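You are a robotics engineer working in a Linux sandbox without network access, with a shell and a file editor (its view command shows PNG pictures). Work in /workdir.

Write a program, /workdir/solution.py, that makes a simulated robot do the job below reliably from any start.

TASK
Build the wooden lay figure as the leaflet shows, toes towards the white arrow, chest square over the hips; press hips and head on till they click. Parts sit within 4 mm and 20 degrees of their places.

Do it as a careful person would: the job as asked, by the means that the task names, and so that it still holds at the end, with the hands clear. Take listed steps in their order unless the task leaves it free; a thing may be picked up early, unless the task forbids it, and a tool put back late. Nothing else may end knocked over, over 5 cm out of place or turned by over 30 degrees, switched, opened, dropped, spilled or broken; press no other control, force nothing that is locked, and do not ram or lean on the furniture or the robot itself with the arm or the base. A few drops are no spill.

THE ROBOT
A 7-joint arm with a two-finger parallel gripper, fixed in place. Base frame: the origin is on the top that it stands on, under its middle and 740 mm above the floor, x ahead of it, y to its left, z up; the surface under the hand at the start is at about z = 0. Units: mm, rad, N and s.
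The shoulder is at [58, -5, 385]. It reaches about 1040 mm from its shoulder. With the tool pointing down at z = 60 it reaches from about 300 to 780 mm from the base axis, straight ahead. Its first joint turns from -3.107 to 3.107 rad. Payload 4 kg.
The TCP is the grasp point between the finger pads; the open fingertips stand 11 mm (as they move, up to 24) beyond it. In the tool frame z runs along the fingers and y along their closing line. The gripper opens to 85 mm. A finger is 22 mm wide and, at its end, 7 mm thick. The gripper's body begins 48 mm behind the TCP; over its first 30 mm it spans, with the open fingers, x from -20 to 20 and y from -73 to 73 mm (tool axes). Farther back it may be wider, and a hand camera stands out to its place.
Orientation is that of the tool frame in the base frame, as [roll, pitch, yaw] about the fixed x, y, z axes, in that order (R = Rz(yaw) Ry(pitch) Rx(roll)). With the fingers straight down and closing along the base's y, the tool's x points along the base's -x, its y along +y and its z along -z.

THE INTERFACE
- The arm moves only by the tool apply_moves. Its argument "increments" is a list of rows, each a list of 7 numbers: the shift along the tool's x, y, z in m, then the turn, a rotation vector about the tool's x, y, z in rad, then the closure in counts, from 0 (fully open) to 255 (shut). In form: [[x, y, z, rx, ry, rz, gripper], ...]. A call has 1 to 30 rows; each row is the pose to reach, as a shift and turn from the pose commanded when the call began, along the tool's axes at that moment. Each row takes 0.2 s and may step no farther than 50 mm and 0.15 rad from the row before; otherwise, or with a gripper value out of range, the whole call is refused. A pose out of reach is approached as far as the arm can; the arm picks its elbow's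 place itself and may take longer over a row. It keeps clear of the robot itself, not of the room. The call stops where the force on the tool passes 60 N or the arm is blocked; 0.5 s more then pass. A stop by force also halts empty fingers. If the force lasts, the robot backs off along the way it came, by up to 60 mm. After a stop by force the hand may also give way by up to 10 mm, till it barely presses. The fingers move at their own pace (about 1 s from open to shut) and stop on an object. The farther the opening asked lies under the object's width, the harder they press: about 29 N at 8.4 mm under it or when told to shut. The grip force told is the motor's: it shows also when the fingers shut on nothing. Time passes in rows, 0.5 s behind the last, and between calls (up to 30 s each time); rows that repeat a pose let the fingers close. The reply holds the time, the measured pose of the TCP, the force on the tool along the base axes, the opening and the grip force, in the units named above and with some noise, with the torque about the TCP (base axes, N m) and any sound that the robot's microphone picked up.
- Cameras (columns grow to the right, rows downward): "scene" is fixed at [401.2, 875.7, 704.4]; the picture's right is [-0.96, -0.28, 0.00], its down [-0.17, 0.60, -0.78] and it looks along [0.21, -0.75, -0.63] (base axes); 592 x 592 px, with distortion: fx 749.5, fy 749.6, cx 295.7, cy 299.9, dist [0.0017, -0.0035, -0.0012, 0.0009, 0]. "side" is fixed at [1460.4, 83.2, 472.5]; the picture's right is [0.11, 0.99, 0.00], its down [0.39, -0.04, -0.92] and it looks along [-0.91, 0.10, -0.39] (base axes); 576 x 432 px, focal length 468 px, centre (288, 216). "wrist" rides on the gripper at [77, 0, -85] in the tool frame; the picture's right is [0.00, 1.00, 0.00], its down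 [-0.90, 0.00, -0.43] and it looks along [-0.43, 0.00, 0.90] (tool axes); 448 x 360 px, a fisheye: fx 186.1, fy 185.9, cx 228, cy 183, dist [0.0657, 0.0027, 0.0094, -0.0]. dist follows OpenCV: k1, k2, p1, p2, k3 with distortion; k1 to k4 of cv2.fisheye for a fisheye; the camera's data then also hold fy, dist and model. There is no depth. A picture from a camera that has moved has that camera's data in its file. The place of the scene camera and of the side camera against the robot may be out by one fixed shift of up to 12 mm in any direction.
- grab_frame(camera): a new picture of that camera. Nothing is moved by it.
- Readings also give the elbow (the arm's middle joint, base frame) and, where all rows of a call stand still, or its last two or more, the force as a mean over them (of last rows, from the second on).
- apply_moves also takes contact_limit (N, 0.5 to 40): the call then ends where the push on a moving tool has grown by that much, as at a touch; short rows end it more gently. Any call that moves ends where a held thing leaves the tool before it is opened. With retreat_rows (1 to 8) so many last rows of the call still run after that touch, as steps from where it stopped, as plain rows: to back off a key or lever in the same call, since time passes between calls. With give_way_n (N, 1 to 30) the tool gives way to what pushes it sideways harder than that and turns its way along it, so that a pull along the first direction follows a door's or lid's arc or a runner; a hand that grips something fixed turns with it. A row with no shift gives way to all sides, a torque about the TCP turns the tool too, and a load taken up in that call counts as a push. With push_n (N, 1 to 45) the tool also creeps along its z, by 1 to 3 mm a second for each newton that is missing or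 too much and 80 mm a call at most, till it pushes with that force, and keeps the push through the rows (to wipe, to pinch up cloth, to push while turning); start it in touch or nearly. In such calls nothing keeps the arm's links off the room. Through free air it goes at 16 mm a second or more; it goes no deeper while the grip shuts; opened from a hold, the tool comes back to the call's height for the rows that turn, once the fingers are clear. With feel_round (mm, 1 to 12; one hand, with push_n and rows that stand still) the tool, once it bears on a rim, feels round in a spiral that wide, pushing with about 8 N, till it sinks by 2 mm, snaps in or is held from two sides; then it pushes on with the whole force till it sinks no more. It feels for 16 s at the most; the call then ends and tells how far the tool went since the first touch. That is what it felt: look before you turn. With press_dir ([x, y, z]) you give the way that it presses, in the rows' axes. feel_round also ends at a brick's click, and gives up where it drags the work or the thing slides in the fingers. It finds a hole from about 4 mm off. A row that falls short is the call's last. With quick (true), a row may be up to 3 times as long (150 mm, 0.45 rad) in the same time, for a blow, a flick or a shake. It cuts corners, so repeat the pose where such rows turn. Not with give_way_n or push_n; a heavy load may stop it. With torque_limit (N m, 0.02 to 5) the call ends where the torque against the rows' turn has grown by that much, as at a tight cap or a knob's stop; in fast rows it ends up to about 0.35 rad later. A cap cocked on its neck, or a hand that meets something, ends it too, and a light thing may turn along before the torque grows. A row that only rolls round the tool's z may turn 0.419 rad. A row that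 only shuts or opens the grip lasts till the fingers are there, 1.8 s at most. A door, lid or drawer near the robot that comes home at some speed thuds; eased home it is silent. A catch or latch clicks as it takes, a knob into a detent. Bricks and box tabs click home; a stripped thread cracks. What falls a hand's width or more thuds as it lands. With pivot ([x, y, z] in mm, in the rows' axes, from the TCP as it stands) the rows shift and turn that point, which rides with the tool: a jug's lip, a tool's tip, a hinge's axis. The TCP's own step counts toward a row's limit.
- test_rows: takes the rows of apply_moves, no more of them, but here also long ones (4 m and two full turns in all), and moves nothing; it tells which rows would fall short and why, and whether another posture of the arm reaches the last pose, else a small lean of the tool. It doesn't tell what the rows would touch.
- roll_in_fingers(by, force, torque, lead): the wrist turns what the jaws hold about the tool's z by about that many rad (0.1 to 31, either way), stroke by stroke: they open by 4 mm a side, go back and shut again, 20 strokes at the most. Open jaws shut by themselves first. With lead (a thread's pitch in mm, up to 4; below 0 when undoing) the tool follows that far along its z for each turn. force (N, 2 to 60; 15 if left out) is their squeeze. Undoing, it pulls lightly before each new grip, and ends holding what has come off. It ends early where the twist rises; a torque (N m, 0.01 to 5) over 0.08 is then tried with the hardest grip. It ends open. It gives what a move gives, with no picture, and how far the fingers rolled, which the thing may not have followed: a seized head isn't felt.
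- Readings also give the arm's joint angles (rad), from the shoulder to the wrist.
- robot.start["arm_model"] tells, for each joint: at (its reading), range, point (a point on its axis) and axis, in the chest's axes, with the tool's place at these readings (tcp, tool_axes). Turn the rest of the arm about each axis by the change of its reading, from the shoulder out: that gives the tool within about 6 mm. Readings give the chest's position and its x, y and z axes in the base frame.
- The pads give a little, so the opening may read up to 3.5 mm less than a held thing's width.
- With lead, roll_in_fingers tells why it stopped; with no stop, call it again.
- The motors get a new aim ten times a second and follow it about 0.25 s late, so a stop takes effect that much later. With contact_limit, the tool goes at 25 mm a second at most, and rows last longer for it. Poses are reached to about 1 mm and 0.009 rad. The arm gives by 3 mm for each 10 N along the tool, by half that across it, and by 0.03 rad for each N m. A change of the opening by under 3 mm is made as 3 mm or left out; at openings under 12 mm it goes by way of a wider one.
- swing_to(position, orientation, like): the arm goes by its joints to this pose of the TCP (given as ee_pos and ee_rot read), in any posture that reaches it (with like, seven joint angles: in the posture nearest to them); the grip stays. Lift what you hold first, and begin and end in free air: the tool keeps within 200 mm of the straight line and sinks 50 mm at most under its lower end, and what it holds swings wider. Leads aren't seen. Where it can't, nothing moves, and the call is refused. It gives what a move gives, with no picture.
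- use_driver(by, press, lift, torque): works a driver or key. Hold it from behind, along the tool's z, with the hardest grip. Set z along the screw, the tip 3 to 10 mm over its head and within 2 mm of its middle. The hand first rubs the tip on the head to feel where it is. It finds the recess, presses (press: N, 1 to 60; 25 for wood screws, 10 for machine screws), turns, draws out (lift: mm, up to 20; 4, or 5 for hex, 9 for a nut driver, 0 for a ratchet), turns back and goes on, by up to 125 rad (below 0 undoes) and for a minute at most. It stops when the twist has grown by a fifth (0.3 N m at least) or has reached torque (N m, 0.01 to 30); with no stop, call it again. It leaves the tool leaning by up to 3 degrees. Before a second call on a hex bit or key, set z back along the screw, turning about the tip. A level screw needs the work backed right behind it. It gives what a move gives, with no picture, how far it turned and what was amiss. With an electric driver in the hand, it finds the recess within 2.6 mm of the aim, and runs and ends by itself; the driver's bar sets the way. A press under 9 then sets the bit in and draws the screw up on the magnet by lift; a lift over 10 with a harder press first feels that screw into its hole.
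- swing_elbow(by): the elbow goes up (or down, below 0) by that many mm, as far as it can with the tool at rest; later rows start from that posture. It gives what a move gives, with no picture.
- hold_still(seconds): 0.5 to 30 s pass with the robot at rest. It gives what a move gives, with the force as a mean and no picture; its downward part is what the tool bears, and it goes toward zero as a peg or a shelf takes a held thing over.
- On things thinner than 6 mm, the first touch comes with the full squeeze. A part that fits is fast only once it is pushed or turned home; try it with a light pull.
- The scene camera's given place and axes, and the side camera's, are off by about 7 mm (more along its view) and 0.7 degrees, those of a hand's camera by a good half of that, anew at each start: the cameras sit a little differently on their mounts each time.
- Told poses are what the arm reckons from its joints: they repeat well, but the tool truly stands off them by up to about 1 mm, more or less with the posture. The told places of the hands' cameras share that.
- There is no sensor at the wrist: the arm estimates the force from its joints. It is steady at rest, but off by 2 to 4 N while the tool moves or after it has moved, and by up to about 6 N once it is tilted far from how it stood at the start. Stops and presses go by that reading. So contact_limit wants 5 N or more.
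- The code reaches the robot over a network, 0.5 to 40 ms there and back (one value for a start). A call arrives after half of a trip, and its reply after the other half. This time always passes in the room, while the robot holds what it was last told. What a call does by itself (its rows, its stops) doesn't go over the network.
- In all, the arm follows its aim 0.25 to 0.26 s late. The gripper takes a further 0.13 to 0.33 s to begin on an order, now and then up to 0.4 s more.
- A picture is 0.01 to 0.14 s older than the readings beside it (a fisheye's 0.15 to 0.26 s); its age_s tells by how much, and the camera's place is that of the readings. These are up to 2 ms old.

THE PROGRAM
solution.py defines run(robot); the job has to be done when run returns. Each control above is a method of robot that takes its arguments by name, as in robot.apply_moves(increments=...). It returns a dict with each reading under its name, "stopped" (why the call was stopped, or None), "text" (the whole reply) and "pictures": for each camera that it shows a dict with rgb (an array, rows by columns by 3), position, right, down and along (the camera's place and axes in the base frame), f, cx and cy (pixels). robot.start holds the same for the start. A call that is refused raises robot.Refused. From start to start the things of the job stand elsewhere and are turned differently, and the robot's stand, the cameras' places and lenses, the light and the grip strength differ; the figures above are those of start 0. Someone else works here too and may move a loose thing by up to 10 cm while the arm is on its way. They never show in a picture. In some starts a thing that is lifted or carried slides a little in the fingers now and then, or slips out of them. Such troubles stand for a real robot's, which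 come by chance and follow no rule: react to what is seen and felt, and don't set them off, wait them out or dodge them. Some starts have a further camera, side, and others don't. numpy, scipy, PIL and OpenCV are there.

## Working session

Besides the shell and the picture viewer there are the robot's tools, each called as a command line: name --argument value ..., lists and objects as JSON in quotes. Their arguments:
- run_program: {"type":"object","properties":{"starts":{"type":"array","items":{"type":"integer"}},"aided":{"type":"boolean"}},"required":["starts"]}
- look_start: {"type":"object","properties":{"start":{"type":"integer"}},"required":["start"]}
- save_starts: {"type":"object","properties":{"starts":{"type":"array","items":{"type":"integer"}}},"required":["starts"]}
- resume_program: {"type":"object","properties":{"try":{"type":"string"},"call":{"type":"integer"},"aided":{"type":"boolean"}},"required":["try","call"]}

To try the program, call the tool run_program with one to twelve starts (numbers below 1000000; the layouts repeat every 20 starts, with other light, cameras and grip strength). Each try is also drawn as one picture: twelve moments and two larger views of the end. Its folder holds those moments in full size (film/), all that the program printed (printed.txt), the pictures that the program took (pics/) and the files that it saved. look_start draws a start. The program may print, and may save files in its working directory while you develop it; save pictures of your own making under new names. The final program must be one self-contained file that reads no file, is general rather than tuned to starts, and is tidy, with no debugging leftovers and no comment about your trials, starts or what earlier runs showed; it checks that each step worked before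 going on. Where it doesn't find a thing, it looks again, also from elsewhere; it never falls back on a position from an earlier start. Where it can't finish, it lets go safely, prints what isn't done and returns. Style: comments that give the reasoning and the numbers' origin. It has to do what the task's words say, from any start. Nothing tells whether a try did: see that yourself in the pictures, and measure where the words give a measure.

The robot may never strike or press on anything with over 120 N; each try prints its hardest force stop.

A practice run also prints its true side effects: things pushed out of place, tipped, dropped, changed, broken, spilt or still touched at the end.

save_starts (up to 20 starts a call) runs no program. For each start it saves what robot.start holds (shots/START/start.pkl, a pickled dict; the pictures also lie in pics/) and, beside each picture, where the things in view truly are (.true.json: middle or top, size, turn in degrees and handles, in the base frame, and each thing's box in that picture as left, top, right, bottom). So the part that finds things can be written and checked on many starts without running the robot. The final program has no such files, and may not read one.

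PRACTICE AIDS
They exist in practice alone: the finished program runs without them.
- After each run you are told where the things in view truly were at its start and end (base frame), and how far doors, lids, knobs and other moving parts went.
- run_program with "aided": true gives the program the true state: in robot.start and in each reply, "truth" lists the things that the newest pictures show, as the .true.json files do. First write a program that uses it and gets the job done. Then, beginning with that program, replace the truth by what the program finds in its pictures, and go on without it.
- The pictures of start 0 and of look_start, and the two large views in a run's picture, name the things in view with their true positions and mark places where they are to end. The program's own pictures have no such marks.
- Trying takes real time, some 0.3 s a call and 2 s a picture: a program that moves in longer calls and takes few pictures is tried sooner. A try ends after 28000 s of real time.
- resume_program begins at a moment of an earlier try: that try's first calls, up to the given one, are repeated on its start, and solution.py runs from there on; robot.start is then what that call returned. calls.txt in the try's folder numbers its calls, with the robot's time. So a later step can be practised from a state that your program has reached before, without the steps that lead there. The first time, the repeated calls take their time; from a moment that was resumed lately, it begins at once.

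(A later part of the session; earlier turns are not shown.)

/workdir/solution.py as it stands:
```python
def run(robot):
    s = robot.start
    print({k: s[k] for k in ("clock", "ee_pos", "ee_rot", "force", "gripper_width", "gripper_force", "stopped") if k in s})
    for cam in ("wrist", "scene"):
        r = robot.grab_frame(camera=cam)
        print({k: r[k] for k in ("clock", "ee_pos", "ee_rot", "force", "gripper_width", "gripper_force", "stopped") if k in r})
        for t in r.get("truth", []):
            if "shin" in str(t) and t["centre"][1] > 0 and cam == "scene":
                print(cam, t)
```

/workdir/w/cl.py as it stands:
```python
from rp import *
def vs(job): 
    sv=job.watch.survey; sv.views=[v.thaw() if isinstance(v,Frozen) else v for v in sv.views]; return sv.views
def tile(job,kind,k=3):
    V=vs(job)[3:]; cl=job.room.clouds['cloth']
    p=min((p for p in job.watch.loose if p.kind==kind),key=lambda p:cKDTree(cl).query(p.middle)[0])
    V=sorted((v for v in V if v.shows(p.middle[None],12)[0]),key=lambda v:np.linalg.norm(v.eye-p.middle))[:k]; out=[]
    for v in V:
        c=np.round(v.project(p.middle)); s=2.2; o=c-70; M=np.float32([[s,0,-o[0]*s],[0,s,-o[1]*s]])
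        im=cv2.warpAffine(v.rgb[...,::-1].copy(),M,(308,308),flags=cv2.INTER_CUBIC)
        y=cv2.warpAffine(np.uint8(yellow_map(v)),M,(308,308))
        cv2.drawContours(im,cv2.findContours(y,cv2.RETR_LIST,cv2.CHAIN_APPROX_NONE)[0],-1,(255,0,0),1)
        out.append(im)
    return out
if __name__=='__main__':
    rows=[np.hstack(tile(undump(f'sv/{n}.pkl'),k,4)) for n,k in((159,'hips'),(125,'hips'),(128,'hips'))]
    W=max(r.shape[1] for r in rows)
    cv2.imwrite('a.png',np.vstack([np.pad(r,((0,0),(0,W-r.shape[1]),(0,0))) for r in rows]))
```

```bash
cd /workdir; tail -8 runs/035_start164/calls.txt; echo; tail -5 runs/040_start164/calls.txt; ls runs/035_start164 runs/035_start164/pics runs/035_start164/film; cat runs/035_start164/printed.txt | head -20
```

```text
140 229.3 s apply_moves
141 230.3 s hold_still
142 230.3 s grab_frame
143 231.4 s apply_moves
144 232.4 s hold_still
145 232.4 s grab_frame
146 232.4 s grab_frame
147 232.4 s grab_frame

132 219.0 s apply_moves
133 221.4 s apply_moves
134 226.7 s apply_moves
135 226.7 s grab_frame
136 226.7 s grab_frame
runs/035_start164:
calls.txt
film
film.png
pics
printed.txt
solution.py

runs/035_start164/film:
00_0s.png
01_15s.png
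02_35s.png
03_48s.png
04_60s.png
05_81s.png
06_122s.png
07_147s.png
08_164s.png
09_185s.png
10_222s.png
11_232s.png

runs/035_start164/pics:
170_wrist.json
170_wrist.png
171_wrist.json
171_wrist.png
172_scene.json
172_scene.png
taken
wrist {'name': 'figure shin', 'centre': [684.0, -166.0, 40.0], 'size': [18.0, 39.0, 62.0], 'yaw': -167.0, 'tilt': 0, 'foot_top_z': [9.0, 71.0]}
wrist {'name': 'figure shin', 'centre': [561.0, 88.0, 56.0], 'size': [18.0, 39.0, 62.0], 'yaw': -102.0, 'tilt': 0, 'foot_top_z': [25.0, 87.0]}
wrist {'name': 'figure stand', 'centre': [562.0, 96.0, 80.0], 'size': [110.0, 110.0, 141.0], 'yaw': 135.0, 'tilt': 0, 'foot_top_z': [9.0, 150.0]}
scene {'name': 'figure shin', 'centre': [684.0, -166.0, 40.0], 'size': [18.0, 39.0, 62.0], 'yaw': -167.0, 'tilt': 0, 'foot_top_z': [9.0, 71.0]}
scene {'name': 'figure shin', 'centre': [561.0, 88.0, 56.0], 'size': [18.0, 39.0, 62.0], 'yaw': -102.0, 'tilt': 0, 'foot_top_z': [25.0, 87.0]}
scene {'name': 'figure stand', 'centre': [562.0, 96.0, 80.0], 'size': [110.0, 110.0, 141.0], 'yaw': 135.0, 'tilt': 0, 'foot_top_z': [9.0, 150.0]}
```

```bash
cd /workdir; python -c "
from PIL import Image
ims=[Image.open('runs/035_start164/film/%s.png'%n) for n in ('10_222s','11_232s')]
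print([i.size for i in ims])
w=sum(i.size[0] for i in ims); o=Image.new('RGB',(w,ims[0].size[1]))
x=0
for i in ims: o.paste(i,(x,0)); x+=i.size[0]
o.save('w/a.png')
c=[i.crop((190,170,350,400)).resize((640,920),Image.LANCZOS) for i in ims]
o=Image.new('RGB',(1280,920)); o.paste(c[0],(0,0)); o.paste(c[1],(640,0)); o.save('w/b.png')
"
```

```text
[(640, 400), (640, 400)]
```

View /workdir/w/b.png

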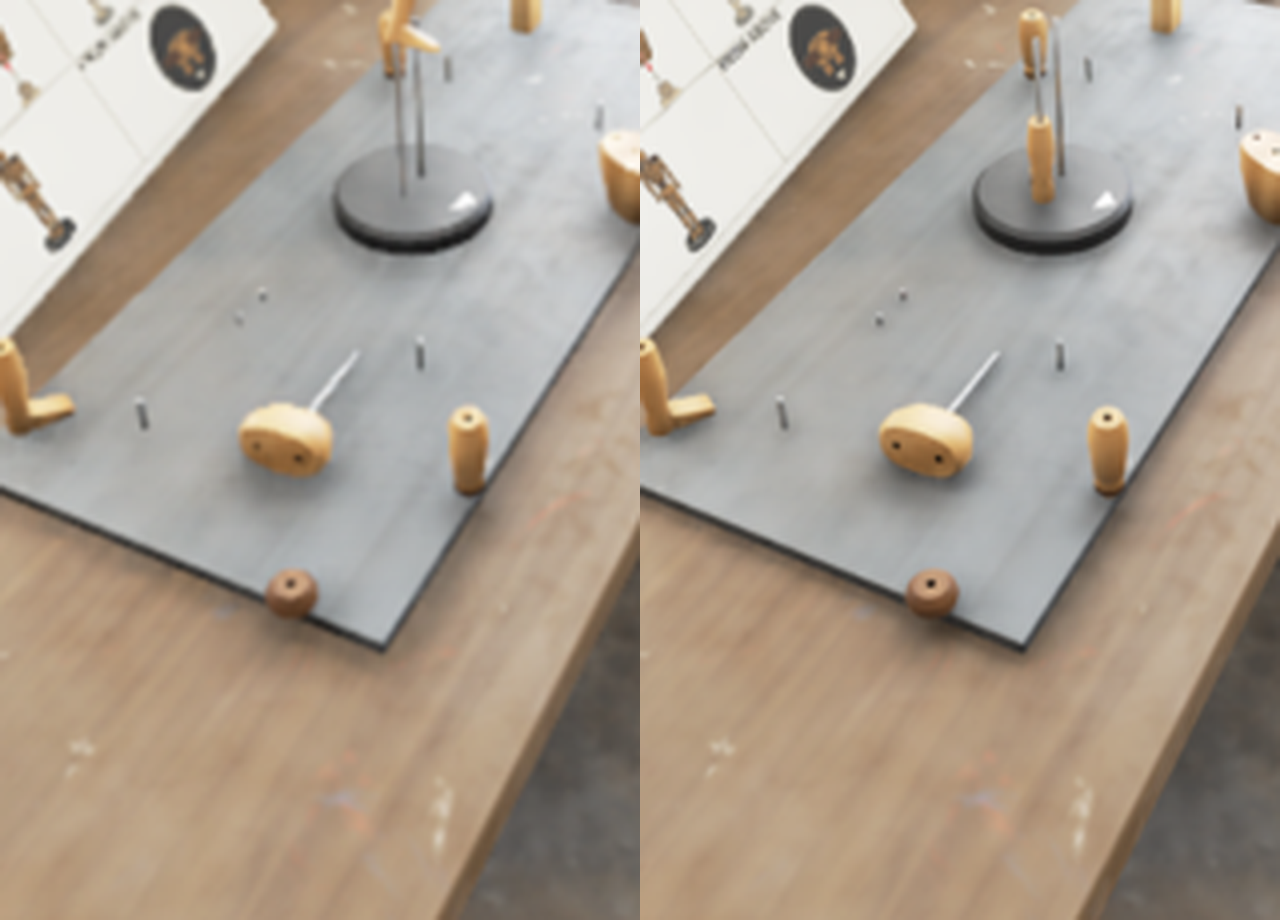

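```bash
cd /workdir; cp bak/solution_034.py solution.py; cat runs/034_start176/printed.txt; wc -l runs/034_start176/calls.txt; tail -1 runs/034_start176/calls.txt; for r in runs/034_start*; do echo $r $(wc -l < $r/calls.txt) $(grep -c Setback $r/printed.txt); done; cat runs/0[23]*/printed.txt | grep Setback | sed 's/(.*//' | sort | uniq -c | sort -rn | head -30
```

```text
Setback: a swing ended early (the held thing left the tool; the commanded pose is now the measured one).
Setback: the shin slipped out of the fingers.
Setback: the arm does not lie as was thought.
Setback: the arm slipped out of the fingers.
Setback: the fingers did not get hold of the arm.
Setback: the arm does not lie as was thought.
Setback: the arm does not lie as was thought.
Setback: a swing ended early (the held thing left the tool; the commanded pose is now the measured one).
Setback: the arm slipped out of the fingers.
Not done: arm not put on; head not put on.
872 runs/034_start176/calls.txt
872 1395.4 s swing_to
runs/034_start161 753 1
runs/034_start164 3441 15
runs/034_start165 762 1
runs/034_start167 845 4
runs/034_start168 795 1
runs/034_start173 1095 3
runs/034_start175 889 4
runs/034_start176 872 9
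runs/034_start179 835 2
runs/034_start270 774 1
     36 Setback: the arm does not lie as was thought.
     36 Setback: a swing ended early 
     26 Setback: there is no clear way for the arm.
     23 Setback: the arm slipped out of the fingers.
     22 Setback: the fingers did not get hold of the arm.
     14 Setback: the hips did not find its way in.
     11 Setback: something has been moved.
      9 Setback: there is no way to take the shin again.
      8 Setback: the fingers did not get hold of the ball.
      8 Setback: the ball slipped out of the fingers.
      6 Setback: the thigh slipped out of the fingers.
      6 Setback: the arm did not find its way in.
      5 Setback: there is no way to take the hips.
      5 Setback: there is no way to take the arm.
      4 Setback: the shin slipped out of the fingers.
      3 Setback: the shin does not lie as was thought.
      3 Setback: the hips slipped out of the fingers.
      3 Setback: the head slipped out of the fingers.
      3 Setback: the ball does not lie as was thought.
      2 Setback: the robot refused a swing 
      2 Setback: the head does not lie as was thought.
      2 Setback: the chest does not lie as was thought.
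      1 Setback: there is no way to take the ball.
      1 Setback: the thigh does not lie as was thought.
      1 Setback: the fingers did not get hold of the head.
      1 Setback: the chest slipped out of the fingers.
      1 Setback: the ball gave way in the fingers.
      1 Setback: the arm met something on its way down.
      1 Setback: the arm gave way in the fingers.
```

View /workdir/runs/034_start176/film.png

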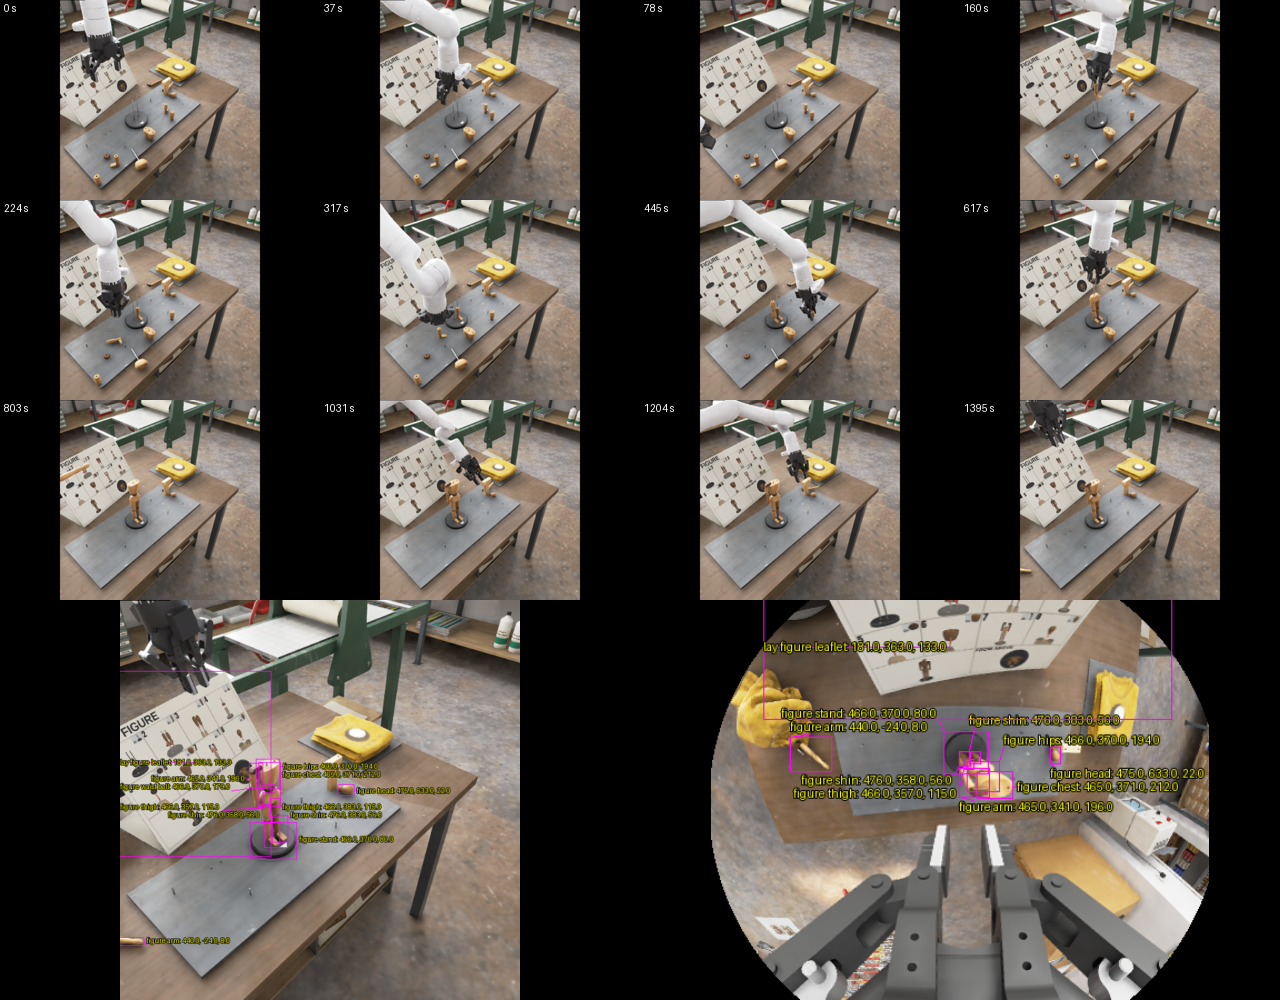

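```bash
cd /workdir; sed -n 541,880p runs/034_start176/calls.txt | awk '{n=$4; sub("apply_moves","m",n); sub("hold_still","h",n); sub("grab_frame","P",n); sub("swing_to","s",n); if (NR%20==1) printf "\n%s(%s): ", $1,$2; d=$2-t; t=$2; if (d>9) printf "[%d]",d; printf "%s ", n}'; echo; for r in runs/0*_start{16,36,56,76,96,116,136,156}; do [ -d $r ] && echo "$r $(wc -l < $r/calls.txt): $(grep -h -e Setback -e 'Not done' $r/printed.txt | cut -c10-50 | tr '\n' '|')"; done; cat w/sim2.py; cat w/all.py; ls w/sv | tr '\n' ' '
```

```text
541(781.1): [781]s m h P m h P m h P m m m h m h P s s s 
561(811.1): s m h P m h P m h P m h P m m m m m m h 
581(837.1): P m h P m h P [26]m s s s s m h P m h P m h 
601(889.3): P m m m h m h P s s s m h P m h P m h P 
621(927.5): m h P m m m m m m m m h P m h P m h P m 
641(955.7): h P m m m m m m h P m h P m h P [23]m s s h 
661(1003.8): P s m h P m h P m h P [18]m s s s h P s m h 
681(1045.4): P m h P m h P m m m h m h P m m m m s s 
701(1072.2): s s h P s h P s h P s s h P s s h P [10]s s 
721(1112.8): s s h P s h P s s s s h P s s s h P s h 
741(1143.8): P s s h P s h P s h P s h P s h P [24]m s s 
761(1193.7): h P s m h P m h P m h P m m m h m m [18]m s 
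781(1232.9): h P s m h P m h P m h P [19]m s s h P s m h 
801(1272.1): P m h P m h P [17]m s s s h P s m h P m h P 
821(1313.4): m h P m m m h m h P s s s s s s s s s h 
841(1348.0): P m m m m s s h P s m h P m h P m h P m 
861(1378.8): m m h m h P s s s h P s 
runs/016_start36 65: 
runs/018_start96 1187: the arm slipped out of the fingers.|the fingers did not get hold of the arm.|something has been moved.|something has been moved.|the arm slipped out of the fingers.|a swing ended early (the held thing left |the arm slipped out of the fingers.|the arm slipped out of the fingers.|the head does not lie as was thought.|the fingers did not get hold of the head.|the head does not lie as was thought.|the head does not lie as was thought.|
runs/030_start136 942: there is no clear way for the arm.|the arm slipped out of the fingers.|the arm does not lie as was thought.|the fingers did not get hold of the head.|
runs/031_start156 762: the arm does not lie as was thought.|
from bench import *
def setq(d,q,width=None):
    d.reading=dict(d.reading,**{'joint angles':q}); 
    if width is not None: d.reading['gripper_width']=width
def sim(name,job,keep=True):
    w=job.watch; d=job.driver; out=[]; t0=time.time(); ok=False
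    for i in range(24):
        seat=next((s for s in job.figure.seats if not s.part),None)
        if not seat: ok=True; break
        if keep: dump(job,f'bench/g{name}.pkl')
        try: p=job.choose(seat.kind)
        except Trouble as e:
            out.append('FAIL %s'%e); break
        setq(d,d.joints,p.pick.opening)
        if d.route(p.pick.posture,300) is None: out.append('NOROUTE pick '+seat.kind)
        tool=p.part.pose@p.pick.reach
        q=d.track(p.pick.posture,[tool,shift(Z*p.lift)@tool])
        w.remove(p.part); d.load=Body(p.part.kind,inv(p.pick.grasp)); setq(d,q[-1],p.pick.width)
        if d.route(p.put.posture,300) is None: out.append('NOROUTE put '+seat.kind)
        d.load=None
        low=shift(Z*p.put.drop)@p.put.place.poses[p.put.index]@p.pick.grasp
        q=d.track(p.put.posture,[low,low@shift(-BACK_OFF*Z)]); setq(d,q[-1],p.pick.width+LET_GO)
        to=isinstance(p.put.place,Seat); ds=desc(p).split()
        if to: w.seat(p.part,p.put.place); job.unrest=0
        else: p.part.pose=p.put.place.poses[p.put.index]; w.add(tidy(p.part))
        if p.cost>6 or 'skew' in ds[4]: out.append('%s%s %.1f %s o%s'%(p.part.kind,'' if to else '>B',p.cost,ds[2],ds[4][1:]))
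    print(name,'ok' if ok else 'BAD','%.0fs'%(time.time()-t0),i,' | '.join(out),flush=True)
if __name__=='__main__':
    for run in sys.argv[1:]:
        for f in sorted(glob.glob(f'/workdir/runs/{run}*/ck0.pkl')): sim(re.findall(r'start(\d+)',f)[0],undump(f))
from cl import *
from sim2 import sim
ns=sorted((int(f[:-4]) for f in os.listdir('sv')),key=lambda n:(n%20 not in(19,7,5,8,10,4),n%20,n))
for n in ns[int(sys.argv[1])::2]:
    job=undump(f'sv/{n}.pkl'); w=job.watch; sv=w.survey; V=vs(job)
    if isinstance(sv.scene,Frozen): sv.scene=sv.scene.thaw()
    sv.find_leaflet(); sv.note_fixtures()
    job.room.clouds['cloth']=find_cloth(V[3:],sv.board,w.loose)
    report(n,job); sv.views=[]; sv.scene=None
    if not w.missing: sim(n,job)
100.pkl 101.pkl 102.pkl 103.pkl 104.pkl 105.pkl 106.pkl 107.pkl 108.pkl 109.pkl 110.pkl 111.pkl 112.pkl 113.pkl 114.pkl 115.pkl 117.pkl 118.pkl 119.pkl 120.pkl 121.pkl 122.pkl 123.pkl 124.pkl 125.pkl 126.pkl 127.pkl 128.pkl 129.pkl 130.pkl 131.pkl 132.pkl 133.pkl 134.pkl 135.pkl 136.pkl 137.pkl 138.pkl 139.pkl 141.pkl 142.pkl 144.pkl 147.pkl 150.pkl 155.pkl 156.pkl 159.pkl 170.pkl 190.pkl 25.pkl 26.pkl 29.pkl 31.pkl 33.pkl 34.pkl 35.pkl 36.pkl 37.pkl 38.pkl 52.pkl 61.pkl 62.pkl 64.pkl 67.pkl 70.pkl 71.pkl 72.pkl 74.pkl 77.pkl 78.pkl 79.pkl 80.pkl 83.pkl 84.pkl 85.pkl 86.pkl 88.pkl 89.pkl 91.pkl 93.pkl 95.pkl 96.pkl 
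```

```bash
cd /workdir; cat w/exp4.py; cat src/f_room.py; grep -n "def overlaps" -A14 src/*.py; grep -n "DISC" src/*.py | cut -c1-150
```

```text
# fault injection: twisted shins, missed shoulder holes, and mending put off till the head is on
_lower=Job.lower
def lower(s,seat,tool,drop):
    if seat.kind in('shin',) and not seat.mended:
        sign=1 if seat.local[0,3]>0 else -1
        tool=turn(Z*0.3*sign,seat.pose[:3,3])@tool
        s.driver.glide(shift(Z*(s.driver.tool[2,3]-tool[2,3]))@tool); note('INJECT shin')
    _lower(s,seat,tool,drop)
Job.lower=lower
_feel=Job.feel_in
def feel_in(s,seat,tool,hunch):
    hunch.rounds=getattr(hunch,'rounds',0)+1
    if seat.kind=='arm' and hunch.rounds<3:
        note('INJECT miss'); return _feel(s,seat,shift(seat.pose[:3,1]*4)@tool,Hunch(False))
    return _feel(s,seat,tool,hunch)
Job.feel_in=feel_in
_well=Seat.sits_well
def sits_well(s):
    f=s.figure
    if not all(x.part for x in f.seats) and (s is f.seats[1] or (s is f.chest and len(f.filled)>7)): return True
    return _well(s)
Seat.sits_well=sits_well

RESUME=None
CAP=1500
_next=Job.next_step
def next_step(s):
    if Rec.me.n>CAP: note('END cap'); return None
    step=_next(s)
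    if not step: note('END')
    elif s.figure: s.watch.survey.views=[]; dump(s,'ck%d.pkl'%Rec.me.n)
    return step
Job.next_step=next_step
def run(robot):
    t=time.time()
    if RESUME:
        robot=Rec(robot,RESUME[1]); job=undump('/workdir/runs/%s/ck%d.pkl'%RESUME); job.driver.reading=robot.start
    else:
        robot=Rec(robot); job=Job(robot)
    try:
        try: job.work()
        finally: job.finish()
    except Exception: traceback.print_exc()
    finally:
        dump(dict(job=job,log=robot.log,views=ALLVIEWS),'log.pkl'); print(round(time.time()-t),round(robot.t))
# --------------------------------------------------------------------------
# Keeping clear of things
# --------------------------------------------------------------------------

CUBE = grid([0, 1], [0, 1], [0, 1])


class Room:
    """What stands on the table, as clouds of points, and how far the robot is from it."""

    def __init__(self, kinematics):
        self.kin = kinematics
        # The robot's own mounting plate and mast.
        self.clouds = {"robot": np.vstack([box_points([-105, -175, 0], [115, 210, 105], 20),
                                           box_points([-95, 135, 105], [-45, 185, 900], 25)])}
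        self.board = self.stand = None

    def ground(self, points, rim=0.0):
        """Height of the table, the board or the stand's disc under the points; rim widens the board."""
        points = np.asarray(points, float)
        if self.board is None:
            return np.full(points.shape[:-1], BOARD_TOP)
        local = apply(inv(self.board.pose), points)[..., :2]
        height = np.where((np.abs(local) < BOARD_HALF + rim).all(-1), BOARD_TOP, 0.0)
        on_disc = np.linalg.norm(points[..., :2] - self.stand.pose[:2, 3], axis=-1) < DISC_RADIUS
        return np.where(on_disc, DISC_TOP, height)

    def points(self, skip=()):
        return np.vstack([cloud for name, cloud in self.clouds.items() if name not in skip])

    def note(self, *bodies):
        for body in bodies:
            self.clouds[body] = body.cloud()

    def trim(self, name, body, margin):
        """Take from a cloud what lies within margin of the body, as seen from above."""
        cloud = self.clouds[name]
        self.clouds[name] = cloud[cKDTree(body.cloud()[:, :2]).query(cloud[:, :2])[0] > margin]

    @staticmethod
    def around(points, spots):
        """The points that a hand working at one of the spots could meet; far ones are thinned out."""
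        distance = cKDTree(spots).query(points)[0]
        return np.vstack([points[distance < 70], thin(points[(distance >= 70) & (distance < 290)], 5.0)])

    @staticmethod
    def gap(poses, boxes, points, enough=20.0, too_close=-np.inf):
        """Least distance (up to enough) of boxes that ride with the poses from the points."""
        least = enough
        low, high = boxes[:, 0].min(0) - enough, boxes[:, 1].max(0) + enough
        for T in np.reshape(poses, (-1, 4, 4)):
            local = (points - T[:3, 3]) @ T[:3, :3]
            local = local[((local > low) & (local < high)).all(1)]
            if len(local):
                least = min(least, box_gap(local, boxes).min())
            if least < too_close:
                break
        return least

    def floor_gaps(self, poses, boxes):
        """For each pose, the least height of the boxes' corners over the board or the table."""
        corners = (boxes[:, None, 0] + CUBE * (boxes[:, None, 1] - boxes[:, None, 0])).reshape(-1, 3)
        poses = np.reshape(poses, (-1, 4, 4))
        corners = corners @ poses[:, :3, :3].transpose(0, 2, 1) + poses[:, None, :3, 3]
        return (corners[..., 2] - self.ground(corners, 1.0)).min(1)

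    def floor_gap(self, poses, boxes):
        return self.floor_gaps(poses, boxes).min()

    def arm_gap(self, q, points):
        """Least distance of the links from the points and the table; they are 100 mm thick, and 82 at the hand."""
        T, joints, _ = self.kin.forward(q)
        chain = np.concatenate([joints[:, [1, 3, 5]], (T[:, :3, 3] - 175 * T[:, :3, 2])[:, None]], 1)
        steps = [(i, s) for i in range(3) for s in np.linspace(0, 1, 8)]
        spots = np.array([chain[:, i] + s * (chain[:, i + 1] - chain[:, i]) for i, s in steps])
        gaps = spots[..., 2] - BOARD_TOP
        tall = points[points[:, 2] > spots[..., 2].min() - 100]
        if len(tall):
            gaps = np.minimum(gaps, cKDTree(tall).query(spots)[0])
        return (gaps.min(1) - [50 - 9 * s * (i == 2) for i, s in steps]).min()


src/e_view.py:158:    def overlaps(self, other):
src/e_view.py-159-        """Whether a good part of this body lies in or on the other, as no two real things can."""
src/e_view.py-160-        if np.linalg.norm(self.middle - other.middle) > self.shape.radius + other.shape.radius:
src/e_view.py-161-            return False
src/e_view.py-162-        points = apply(inv(other.pose) @ self.pose, self.shape.points[::5])
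src/e_view.py-163-        return np.mean(other.shape.inside(points) | (other.shape.tree.query(points)[0] < 2)) > 0.3
src/e_view.py-164-
src/e_view.py-165-    def hides(self, eye, points, colours=""):
src/e_view.py-166-        back = inv(self.pose)
src/e_view.py-167-        return self.shape.hides(apply(back, eye), apply(back, points), colours)
src/e_view.py-168-
src/e_view.py-169-    def outline(self, view, others=()):
src/e_view.py-170-        """The visible outline in a picture, a point to every 2 px: points, outward normals, and each point's colour."""
src/e_view.py-171-        points, normals, colours = self.shape.outline(apply(inv(self.pose), view.eye), 2 / view.focal[0])
src/e_view.py-172-        points, normals = apply(self.pose, points), normals @ self.pose[:3, :3].T
src/d_shape.py:127:BOARD_TOP, DISC_TOP, ROD_TOP = 9.0, 25.0, 150.0
src/d_shape.py:128:DISC_RADIUS = 50.0                  # of the disc's flat top
src/d_shape.py:131:ARROW = Loft("white", [(35.3, 12.8, 0.15), (48.5, 0.1, 0.15)], 200, shift(DISC_TOP * Z) @ FORWARD, 8)
src/d_shape.py:154:    "stand": Shape([Loft("black", [(BOARD_TOP, 55), (21.2, 55), (DISC_TOP, DISC_RADIUS)], sides=96),
src/d_shape.py:155:                    rod(DISC_TOP - 1, ROD_TOP, -LEG_X), rod(DISC_TOP - 1, ROD_TOP, LEG_X)],
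src/f_room.py:25:        on_disc = np.linalg.norm(points[..., :2] - self.stand.pose[:2, 3], axis=-1) < DISC_RADIUS
src/f_room.py:26:        return np.where(on_disc, DISC_TOP, height)
src/h_find.py:49:    points = apply(board.pose, grid(xs, ys, [DISC_TOP])).reshape(len(xs), len(ys), 3)
src/l_figure.py:58:            *[("shin", "stand", shift(leg + DISC_TOP * Z), 125, 4, 0.18) for leg in legs],
src/m_job.py:122:        if any(np.linalg.norm(spot[:2] - self.figure.stand.pose[:2, 3]) < DISC_RADIUS for spot in self.hints):
```

```bash
cd /workdir; cat src/d_shape.py | sed -n 60,221p; cat w/ed.py w/sm.py
```

```text
        facing = np.sum(normals * (eye - self.middles.reshape(-1, 3)), 1) > 0
        a, b, left, right = self.edges[facing[self.edges[:, 2]] != facing[self.edges[:, 3]]].T
        length = np.concatenate([[0], np.cumsum(angle(corners[a] - eye, corners[b] - eye))])
        along = np.interp(np.arange(step / 2, length[-1], step), length, np.arange(len(length)))
        i = along.astype(int)
        edge = corners[b[i]] - corners[a[i]]
        points = corners[a[i]] + (along - i)[:, None] * edge
        out = unit(np.cross(edge, points - eye))
        return points, out * np.sign(np.sum(out * (normals[left[i]] + normals[right[i]]), 1))[:, None]

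    def surface(self, step):
        """Points all over the solid, about step mm apart."""
        mesh = self.mesh
        for axis in (0, 1):
            mesh = np.moveaxis(np.concatenate([mesh, mesh[:, :1]], 1) if axis else mesh, axis, 0)
            mesh = np.concatenate([np.linspace(a, b, int(np.linalg.norm(b - a, axis=-1).max() / step * 2) + 2)
                                   for a, b in zip(mesh, mesh[1:])])
        return thin(mesh.reshape(-1, 3), step)


class Shape:
    """A rigid thing made of lofts; holes are (mouth, outward direction), marks are flat painted lofts."""

    def __init__(self, lofts, holes=(), marks=(), step=2.0):
        self.lofts, self.holes, self.marks = lofts, holes, marks
        self.points = np.vstack([loft.surface(step) for loft in lofts])
        self.tree, self.sparse = cKDTree(self.points), thin(self.points, 3.0)
        corners = np.vstack([loft.mesh.reshape(-1, 3) for loft in lofts])
        # Boxes round slices of about 20 mm stand in for the shape where it is carried.
        slices = [piece for points in (loft.surface(step) for loft in lofts)
                  for piece in np.array_split(points[np.argsort(points[:, 2])], int(np.ptp(points[:, 2]) / 20) + 1)]
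        self.boxes = np.array([[piece.min(0), piece.max(0)] for piece in slices])
        self.hull = corners[ConvexHull(corners).vertices]
        self.middle = (corners.min(0) + corners.max(0)) / 2
        self.half = corners.max(0) - self.middle
        self.radius = np.linalg.norm(corners - self.middle, axis=1).max()

    def inside(self, points):
        return np.any([loft.inside(points) for loft in self.lofts], 0)

    def hides(self, eye, points, colours):
        return np.any([loft.hides(eye, points, colours) for loft in self.lofts], 0)

    def outline(self, eye, step):
        """The edges that show from eye, about step rad apart: points, outward normals, and each point's colour."""
        found = []
        for loft in [*self.lofts, *self.marks]:
            points, normals = loft.outline(eye, step)
            free = ~self.hides(eye, points + 0.8 * normals, loft.colour)
            found.append((points[free], normals[free], np.full(free.sum(), loft.colour)))
        return [np.concatenate(column) for column in zip(*found)]


def block(colour, low, high):
    half, middle = np.subtract(high, low) / 2, np.add(high, low) / 2
    return Loft(colour, [(-half[2], *half[:2]), (half[2], *half[:2])], 200, shift(middle), sides=8)


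def rod(low, high, x=0.0, y=0.0):
    return Loft("steel", [(low, 1.2), (low + 1, 1.8), (high - 1, 1.8), (high, 1.2)], place=shift([x, y, 0]), sides=12)


# All sizes were measured on calibrated close-ups. A part's frame is the one that it has in the
# standing figure: z up along its bore or pin, the toes towards -y, the origin where it seats.
BORE = 2.4                          # radius of the holes
LEG_X, SHOULDER_X = 12.4, 21.0      # from the figure's middle to a leg rod and to a shoulder hole
LIMB_X = 17.6                       # from an arm's pin out to its limb
BOARD_TOP, DISC_TOP, ROD_TOP = 9.0, 25.0, 150.0
DISC_RADIUS = 50.0                  # of the disc's flat top
BOARD_HALF = np.array([320.0, 135.0])
FORWARD, OUTWARD = axes(Z, -Y), axes(Z, X)
ARROW = Loft("white", [(35.3, 12.8, 0.15), (48.5, 0.1, 0.15)], 200, shift(DISC_TOP * Z) @ FORWARD, 8)
SHAPES = {
    "shin": Shape([Loft("light", [(0, 7.2), (6, 7.4), (17.3, 6.2), (33.7, 8.3), (41, 9.1), (62, 7.2)]),
                   Loft("light", [(7, 7.5, 5.9, 5.9), (29.5, 7.2, 2.4, 2.4)], 10, FORWARD)],
                  [(62 * Z, Z), (0 * Z, -Z)]),
    "thigh": Shape([Loft("dark", [(0, 5.8), (5, 7.7)]),
                    Loft("light", [(5, 7.7), (9.4, 8), (22, 9.1), (39.5, 11), (49.8, 10.4), (56, 7.9)])],
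                   [(56 * Z, Z)]),
    "hips": Shape([Loft("light", [(0, 22.7, 13.7), (4.5, 26, 15.7), (14.6, 25.9, 15.6), (27.7, 19.2, 11.1)], 2.6),
                   rod(27, 102)], [(x * X, -Z) for x in (-LEG_X, LEG_X)]),
    "ball": Shape([Loft("dark", [(0, 9), (2.1, 10.9), (4.7, 12.5), (8, 13.3), (11.3, 12.5), (13.9, 10.9), (16, 9)])],
                  [(16 * Z, Z), (0 * Z, -Z)]),
    "chest": Shape([Loft("light", [(0, 18.3, 11.4), (13.3, 23.1, 13.9), (32.6, 28.2, 17), (44.9, 29, 17.5),
                                   (50, 28.5, 17.2)], 2.6)],
                   [(x * X + 50 * Z, Z) for x in (-SHOULDER_X, 0, SHOULDER_X)] + [(0 * Z, -Z)]),
    "arm": Shape([Loft("light", [(-94.1, 2.2), (-88.3, 5.4), (-79.4, 5.5), (-73.3, 4.3), (-52.9, 6.1), (-46.2, 5.4),
                                 (-13, 7.3), (0, 6.1)], place=shift(LIMB_X * X)),
                  Loft("dark", [(-5.3, 5.8, 4.5, 5.5), (-4.1, 6.8, 5.5, 5.5), (16, 6.8, 5.5, 5.5),
                                (21.5, 5.3, 3.4, 3.2)], 8, OUTWARD),
                  rod(-22, 0.5)]),
    "head": Shape([Loft("light", [(0, 7.3), (10.5, 7.3), (15.1, 10.8), (23, 13.3), (27.7, 14.1), (34.3, 13.3),
                                  (40.9, 9.1), (43, 3.5)])], [(0 * Z, -Z)]),
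    # The stand, the board and the leaflet have their origins on the table.
    "stand": Shape([Loft("black", [(BOARD_TOP, 55), (21.2, 55), (DISC_TOP, DISC_RADIUS)], sides=96),
                    rod(DISC_TOP - 1, ROD_TOP, -LEG_X), rod(DISC_TOP - 1, ROD_TOP, LEG_X)],
                   marks=[ARROW], step=2.5),
    "board": Shape([block("grey", [*-BOARD_HALF, BOARD_TOP - 1], [*BOARD_HALF, BOARD_TOP])], step=50),
    # On the board: a T-shaped holder and the pins on which the parts may be kept.
    "holder": Shape([block("light", [240, 41, BOARD_TOP], [260, 59, 87]),
                     block("light", [220, 40, 87], [280, 60, 109])], step=4),
    "pins": Shape([rod(BOARD_TOP, BOARD_TOP + height, x, y) for x, y, height in
                   [(-250, 60, 22), (-140, -60, 22), (150, 70, 22), (140, -60, 22),
                    (-140 - LEG_X, 60, 8), (-140 + LEG_X, 60, 8), (250, -70, 8)]]),
    # A wedge; its origin is the middle of its front edge.
    "leaflet": Shape([Loft("white", [(0, 210, 96, 96), (265, 210, 2, 141)], 200, sides=8)], step=12),
}
PARTS = {"shin": 2, "thigh": 2, "hips": 1, "ball": 1, "chest": 1, "arm": 2, "head": 1}
ROUND = ("thigh", "ball", "head")  # turned on a lathe: alike all round
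# Hips and chest have no front or back, and the ball has no top.
TWINS = {"hips": [np.eye(4), turn(np.pi * Z)], "chest": [np.eye(4), turn(np.pi * Z)],
         "ball": [np.eye(4), turn(np.pi * X, 8 * Z)]}
# The directions in a part that can point down when it is at rest.
RESTS = {"shin": [(0, 0, -1), (1, 0, -0.03), (-1, 0, -0.03)], "thigh": [(0, 0, -1), (0, -1, -0.09), (0, 0, 1)],
         "hips": [(0, 1, 0.15), (0, 0, -1)], "ball": [(0, 0, -1), (0, -1, 0)],
         "chest": [(0, 0, -1), (0, 1, -0.17), (0, 0, 1)], "arm": [(0, 1, -0.02), (0, -1, -0.02)],
         "head": [(0, -1, -0.25), (0, 0, -1)]}


def mouth(kind):
    """The point of a part that goes in first: the tip of an arm's pin, or the lower end of a bore."""
    return -22 * Z if kind == "arm" else 0 * Z


def twins(kind):
    return TWINS.get(kind, [np.eye(4)])


def spins(kind):
    """The turns of a round part about its axis, in steps of 15 degrees."""
    return [turn(Z * yaw) for yaw in np.arange(24 if kind in ROUND else 1) * np.pi / 12]


def alike(kind):
    """The turns that leave a part looking the same."""
    return [spin @ twin for spin in spins(kind) for twin in twins(kind)]


def nearest_alike(kind, pose, model):
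    """Of the poses that put a part just where this pose does, the one most like the model."""
    poses = [pose @ twin for twin in twins(kind)]
    if kind in ROUND:
        poses = [axes(model[:3, 1], T[:3, 2], T[:3, 3]) for T in poses]
    return max(poses, key=lambda T: np.sum(T[:3, :3] * model[:3, :3]))


def grounded(kind, pose):
    """The pose shifted so that the part touches a level top at z = 0, its middle over the origin."""
    shape = SHAPES[kind]
    return shift(-np.append(apply(pose, shape.middle)[:2], apply(pose, shape.hull)[:, 2].min())) @ pose


def rest_poses(kind):
    """The ways in which a part may rest on a level top."""
    return [grounded(kind, axes(Y if down[1] == 0 else X, -np.array(down, float)).T) for down in RESTS[kind]]


def safe_rests(kind):
    """The ways to set a part down: the ball would roll off its side, and nothing is better off upside down."""
    return [rest for rest in rest_poses(kind) if rest[2, 2] > (0.9 if kind == "ball" else -0.9)]


def sub(f,a,b,n=1):
    f='/workdir/src/'+f
    s=open(f).read(); assert s.count(a)==n,(f,a,s.count(a)); open(f,'w').write(s.replace(a,b))
def cut(f,a,b,new):
    f='/workdir/src/'+f
    s=open(f).read(); assert s.count(a)==1,(f,a,s.count(a)); i=s.index(a); j=s.index(b,i+1) if b else len(s); open(f,'w').write(s[:i]+new+s[j:])
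import sys,re,glob,os
# compact story of a run: plans, probes, presses, troubles
for run in sorted(os.path.basename(d) for a in sys.argv[1:] for d in glob.glob('/workdir/runs/'+a+'*')):
    out=[];pr=0;push=None
    for l in open(f'/workdir/runs/{run}/notes.txt'):
        w=l.split()
        if len(w)<2: continue
        k=w[1]
        if k=='probe': pr+=1; continue
        if k=='push': push=w[4]; continue
        if pr>1: out.append('p%d'%pr)
        pr=0
        if k=='PLAN': out.append('| %s %s%s %s'%(w[0],w[2][:5] if w[3] in('Seat','Place') else '','>B' if w[3]=='Place' else '',w[-3]))
        elif k=='pressed': out.append('%s@%s'%('click' if w[2]=='True' else 'NOCLICK',push))
        elif k=='seated' and float(w[4])<.85: out.append('ok%s'%w[4])
        elif k in('TROUBLE','LOST','MEND','REVIEW','END','DROP','PUT'): out.append('[%s %s]'%(w[0],' '.join(w[1+(k=='TROUBLE'):])[:60]))
        elif k=='found' and int(w[0])>80: out.append('found '+w[2])
    p=open(f'/workdir/runs/{run}/printed.txt').read()
    print(run,' '.join(out),p[-600:] if 'Traceback' in p else '')
```

```bash
cd /workdir; cmp solution.py bak/solution_034.py && echo same solution; diff -r src bak/src_034 && echo same src; sed -n 120,290p src/e_view.py
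```

```text
same solution
same src
        around = grid(*[np.arange(-half, half + 1)] * 2)[:, ::-1].reshape(2 * half + 1, -1, 2)
        red = self.sample(self.rgb[..., 0], middle + around).astype(np.float32)
        size = 2 * int(1.5 * radius + 1.5) + 1
        filled = cv2.morphologyEx(red, cv2.MORPH_CLOSE, cv2.getStructuringElement(cv2.MORPH_ELLIPSE, (size, size)))
        dark = (filled - red) / (filled + 10)
        score = cv2.GaussianBlur(dark, (0, 0), radius / 2) * (np.linalg.norm(around, axis=2) < reach + 1)
        best = np.unravel_index(score.argmax(), score.shape)
        if score[best] < 0.28:
            return None
        weight = np.maximum(dark - 0.3 * dark[best], 0) * (np.linalg.norm(around - around[best], axis=2) < radius + 2.5)
        return middle + np.tensordot(weight, around, 2) / weight.sum()


def behind_hand(eye, points, width):
    """Whether the fingers or the palm lie between eye and the points (all in the tool frame)."""
    boxes = sight_boxes(width) + [[-1.0], [1.0]]
    rays = points - eye
    rays = np.where(np.abs(rays) < 1e-6, 1e-6, rays)
    ends = (boxes - eye)[None] / rays[:, None, None]
    enter, leave = ends.min(2).max(2), ends.max(2).min(2)
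    return ((enter < leave) & (enter < 1) & (leave > 0)).any(1)


class Body:
    """A shape at a pose."""

    def __init__(self, kind, pose):
        self.kind, self.shape, self.pose = kind, SHAPES[kind], pose
        self.seen = 0  # how many points of its outline the last fit's pictures showed
        self.match = 0.0  # the share of those that had an edge, where that is kept

    @property
    def middle(self):
        return apply(self.pose, self.shape.middle)

    def cloud(self):
        return apply(self.pose, self.shape.points)

    def overlaps(self, other):
        """Whether a good part of this body lies in or on the other, as no two real things can."""
        if np.linalg.norm(self.middle - other.middle) > self.shape.radius + other.shape.radius:
            return False
        points = apply(inv(other.pose) @ self.pose, self.shape.points[::5])
        return np.mean(other.shape.inside(points) | (other.shape.tree.query(points)[0] < 2)) > 0.3

    def hides(self, eye, points, colours=""):
        back = inv(self.pose)
        return self.shape.hides(apply(back, eye), apply(back, points), colours)

    def outline(self, view, others=()):
        """The visible outline in a picture, a point to every 2 px: points, outward normals, and each point's colour."""
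        points, normals, colours = self.shape.outline(apply(inv(self.pose), view.eye), 2 / view.focal[0])
        points, normals = apply(self.pose, points), normals @ self.pose[:3, :3].T
        seen = view.shows(points)
        for other in [*others, *view.carried]:
            if other is not self:
                seen[seen] = ~other.hides(view.eye, points[seen] + normals[seen], colours[seen])
        return points[seen], normals[seen], colours[seen]

    def measure(self, view, others, reach):
        """Compare the body with a picture.

        Gives rows of (point, direction in the picture, miss along it in px, weight, px by which it
        shifts if the body swells by 1 mm), and how much of the outline has an edge within a pixel.
        """
        points, normals, colours = self.outline(view, others)
        if len(points) < 8:
            return np.zeros((0, 8)), (0, 0)
        uv = view.project(points)
        swell = (view.project(points + 0.1 * normals) - uv) / 0.1
        across = unit(swell)
        miss, strength = view.find_edges(uv, across, reach)
        # Neighbouring points err alike (shading, a slightly wrong shape), so each counts for little.
        weight = np.clip((strength - 1.5) / 6, 0, 1) * np.where(colours == "steel", 0.6, 1.0)
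        rows = [np.column_stack([points, across, miss, weight, np.linalg.norm(swell, axis=1)])]
        wood = colours != "steel"
        tally = np.sum((np.abs(miss) < 1) * np.clip((strength - 1) / 3, 0, 1) * wood), wood.sum()
        for mouth, outward in self.shape.holes:
            mouth, outward = apply(self.pose, [mouth]), self.pose[:3, :3] @ outward
            radius = BORE * view.focal[0] / np.linalg.norm(view.eye - mouth)
            rim = mouth + outward + 4 * np.vstack([self.pose[:3, :2].T, -self.pose[:3, :2].T])
            if (radius < 1.4 or angle(outward, view.eye - mouth[0]) > 1.05 or not view.shows(rim).all()
                    or any(other.hides(view.eye, rim).any() for other in [self, *others, *view.carried])):
                continue
            spot = view.find_hole(view.project(mouth[0]), radius, reach)
            if spot is not None:
                # A hole's middle is free of the shading that shifts edges, so it counts like 30 of them.
                off = spot - view.project(mouth[0])
                rows.append(np.column_stack([mouth[[0, 0]], np.eye(2), off, [30, 30], [0, 0]]))
        return np.vstack(rows), tally


class Group:
    """Bodies that are fitted as one rigid thing."""

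    def __init__(self, bodies):
        self.bodies, self.shape = bodies, bodies[0].shape

    @property
    def pose(self):
        return self.bodies[0].pose

    @pose.setter
    def pose(self, pose):
        move = pose @ inv(self.pose)
        for body in self.bodies:
            body.pose = move @ body.pose

    @property
    def middle(self):
        return self.bodies[0].middle

    def measure(self, view, others, reach):
        rows, tallies = zip(*[body.measure(view, others, reach) for body in self.bodies])
        return np.vstack(rows), np.sum(tallies, 0)


def pixel_slopes(view, rows):
    """How the measured direction of each row changes as its point moves (px per mm, base axes)."""
    uv = view.project(rows[:, :3])
    return np.column_stack([np.sum((view.project(rows[:, :3] + 0.05 * e) - uv) * rows[:, 3:5], 1) / 0.05
                            for e in np.eye(3)])


def fit(bodies, views, others=(), reaches=(6, 4, 3, 2, 2), doubt=(10, 0.3), hold=None, mounting=None):
    """Move the bodies till their outlines and holes agree with the pictures.

    doubt (mm, rad) is how far off the present poses may be. hold(body) may give further rows
    (slopes against the body's shift and turn, and the miss), such as that it rests on the table.
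    With a mounting, that camera's error is fitted too. Gives each body's share of matched outline.
    """
    first = [body.pose for body in bodies]
    size = 7 * len(bodies) + 6
    for reach in reaches:
        slopes, misses, weights, tallies = [np.zeros((0, size))], [[]], [[]], np.zeros((len(bodies), 2))
        for i, body in enumerate(bodies):
            for view in views:
                rows, tally = body.measure(view, others, reach)
                tallies[i] += tally
                g = pixel_slopes(view, rows)
                J = np.zeros((len(rows), size))
                J[:, 7 * i:7 * i + 7] = np.hstack([g, np.cross(rows[:, :3] - body.middle, g), rows[:, 7:]])
                if view.mounting is mounting:
                    R = view.pose[:3, :3]
                    J[:, -6:] = -np.hstack([g @ R, np.cross(rows[:, :3] - view.eye, g) @ R])
                slopes.append(J), misses.append(rows[:, 5]), weights.append(rows[:, 6])
        J, miss, weight = map(np.concatenate, (slopes, misses, weights))
        A, b = np.zeros((size, size)), np.zeros(size)
        for i, body in enumerate(bodies):
            own = slice(7 * i, 7 * i + 6)
            back = np.concatenate([apply(first[i], body.shape.middle) - body.middle, rotvec(first[i] @ inv(body.pose))])
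            rows = np.column_stack([np.eye(6), back]) / np.repeat(doubt, 3)[:, None]
            if hold:
                rows = np.vstack([rows, hold(body)])
            A[own, own], b[own] = rows[:, :6].T @ rows[:, :6], rows[:, :6].T @ rows[:, 6]
            # Blur and shading make outlines look 0.3 mm too wide or narrow, which must not pass for distance.
            A[own.stop, own.stop] = 0.3 ** -2
        A[-6:, -6:] = np.diag(np.repeat([5.0, 0.01], 3) ** -2)
        step = np.zeros(size)
        for scale in np.geomspace(reach, max(0.5, reach / 5), 6):
            w = weight / (1 + ((miss - J @ step) / scale) ** 2) ** 2
            step = np.linalg.solve(A + J.T @ (J * w[:, None]), b + J.T @ (miss * w))
        for body, move in zip(bodies, step[:-6].reshape(-1, 7)):
            body.pose = shift(move[:3]) @ turn(move[3:6], body.middle) @ body.pose
        if mounting:
            mounting.error = mounting.error @ shift(step[-6:-3]) @ turn(step[-3:])
    for body, tally in zip(bodies, tallies):
        body.seen = tally[1]
    return tallies[:, 0] / np.maximum(tallies[:, 1], 1)
```

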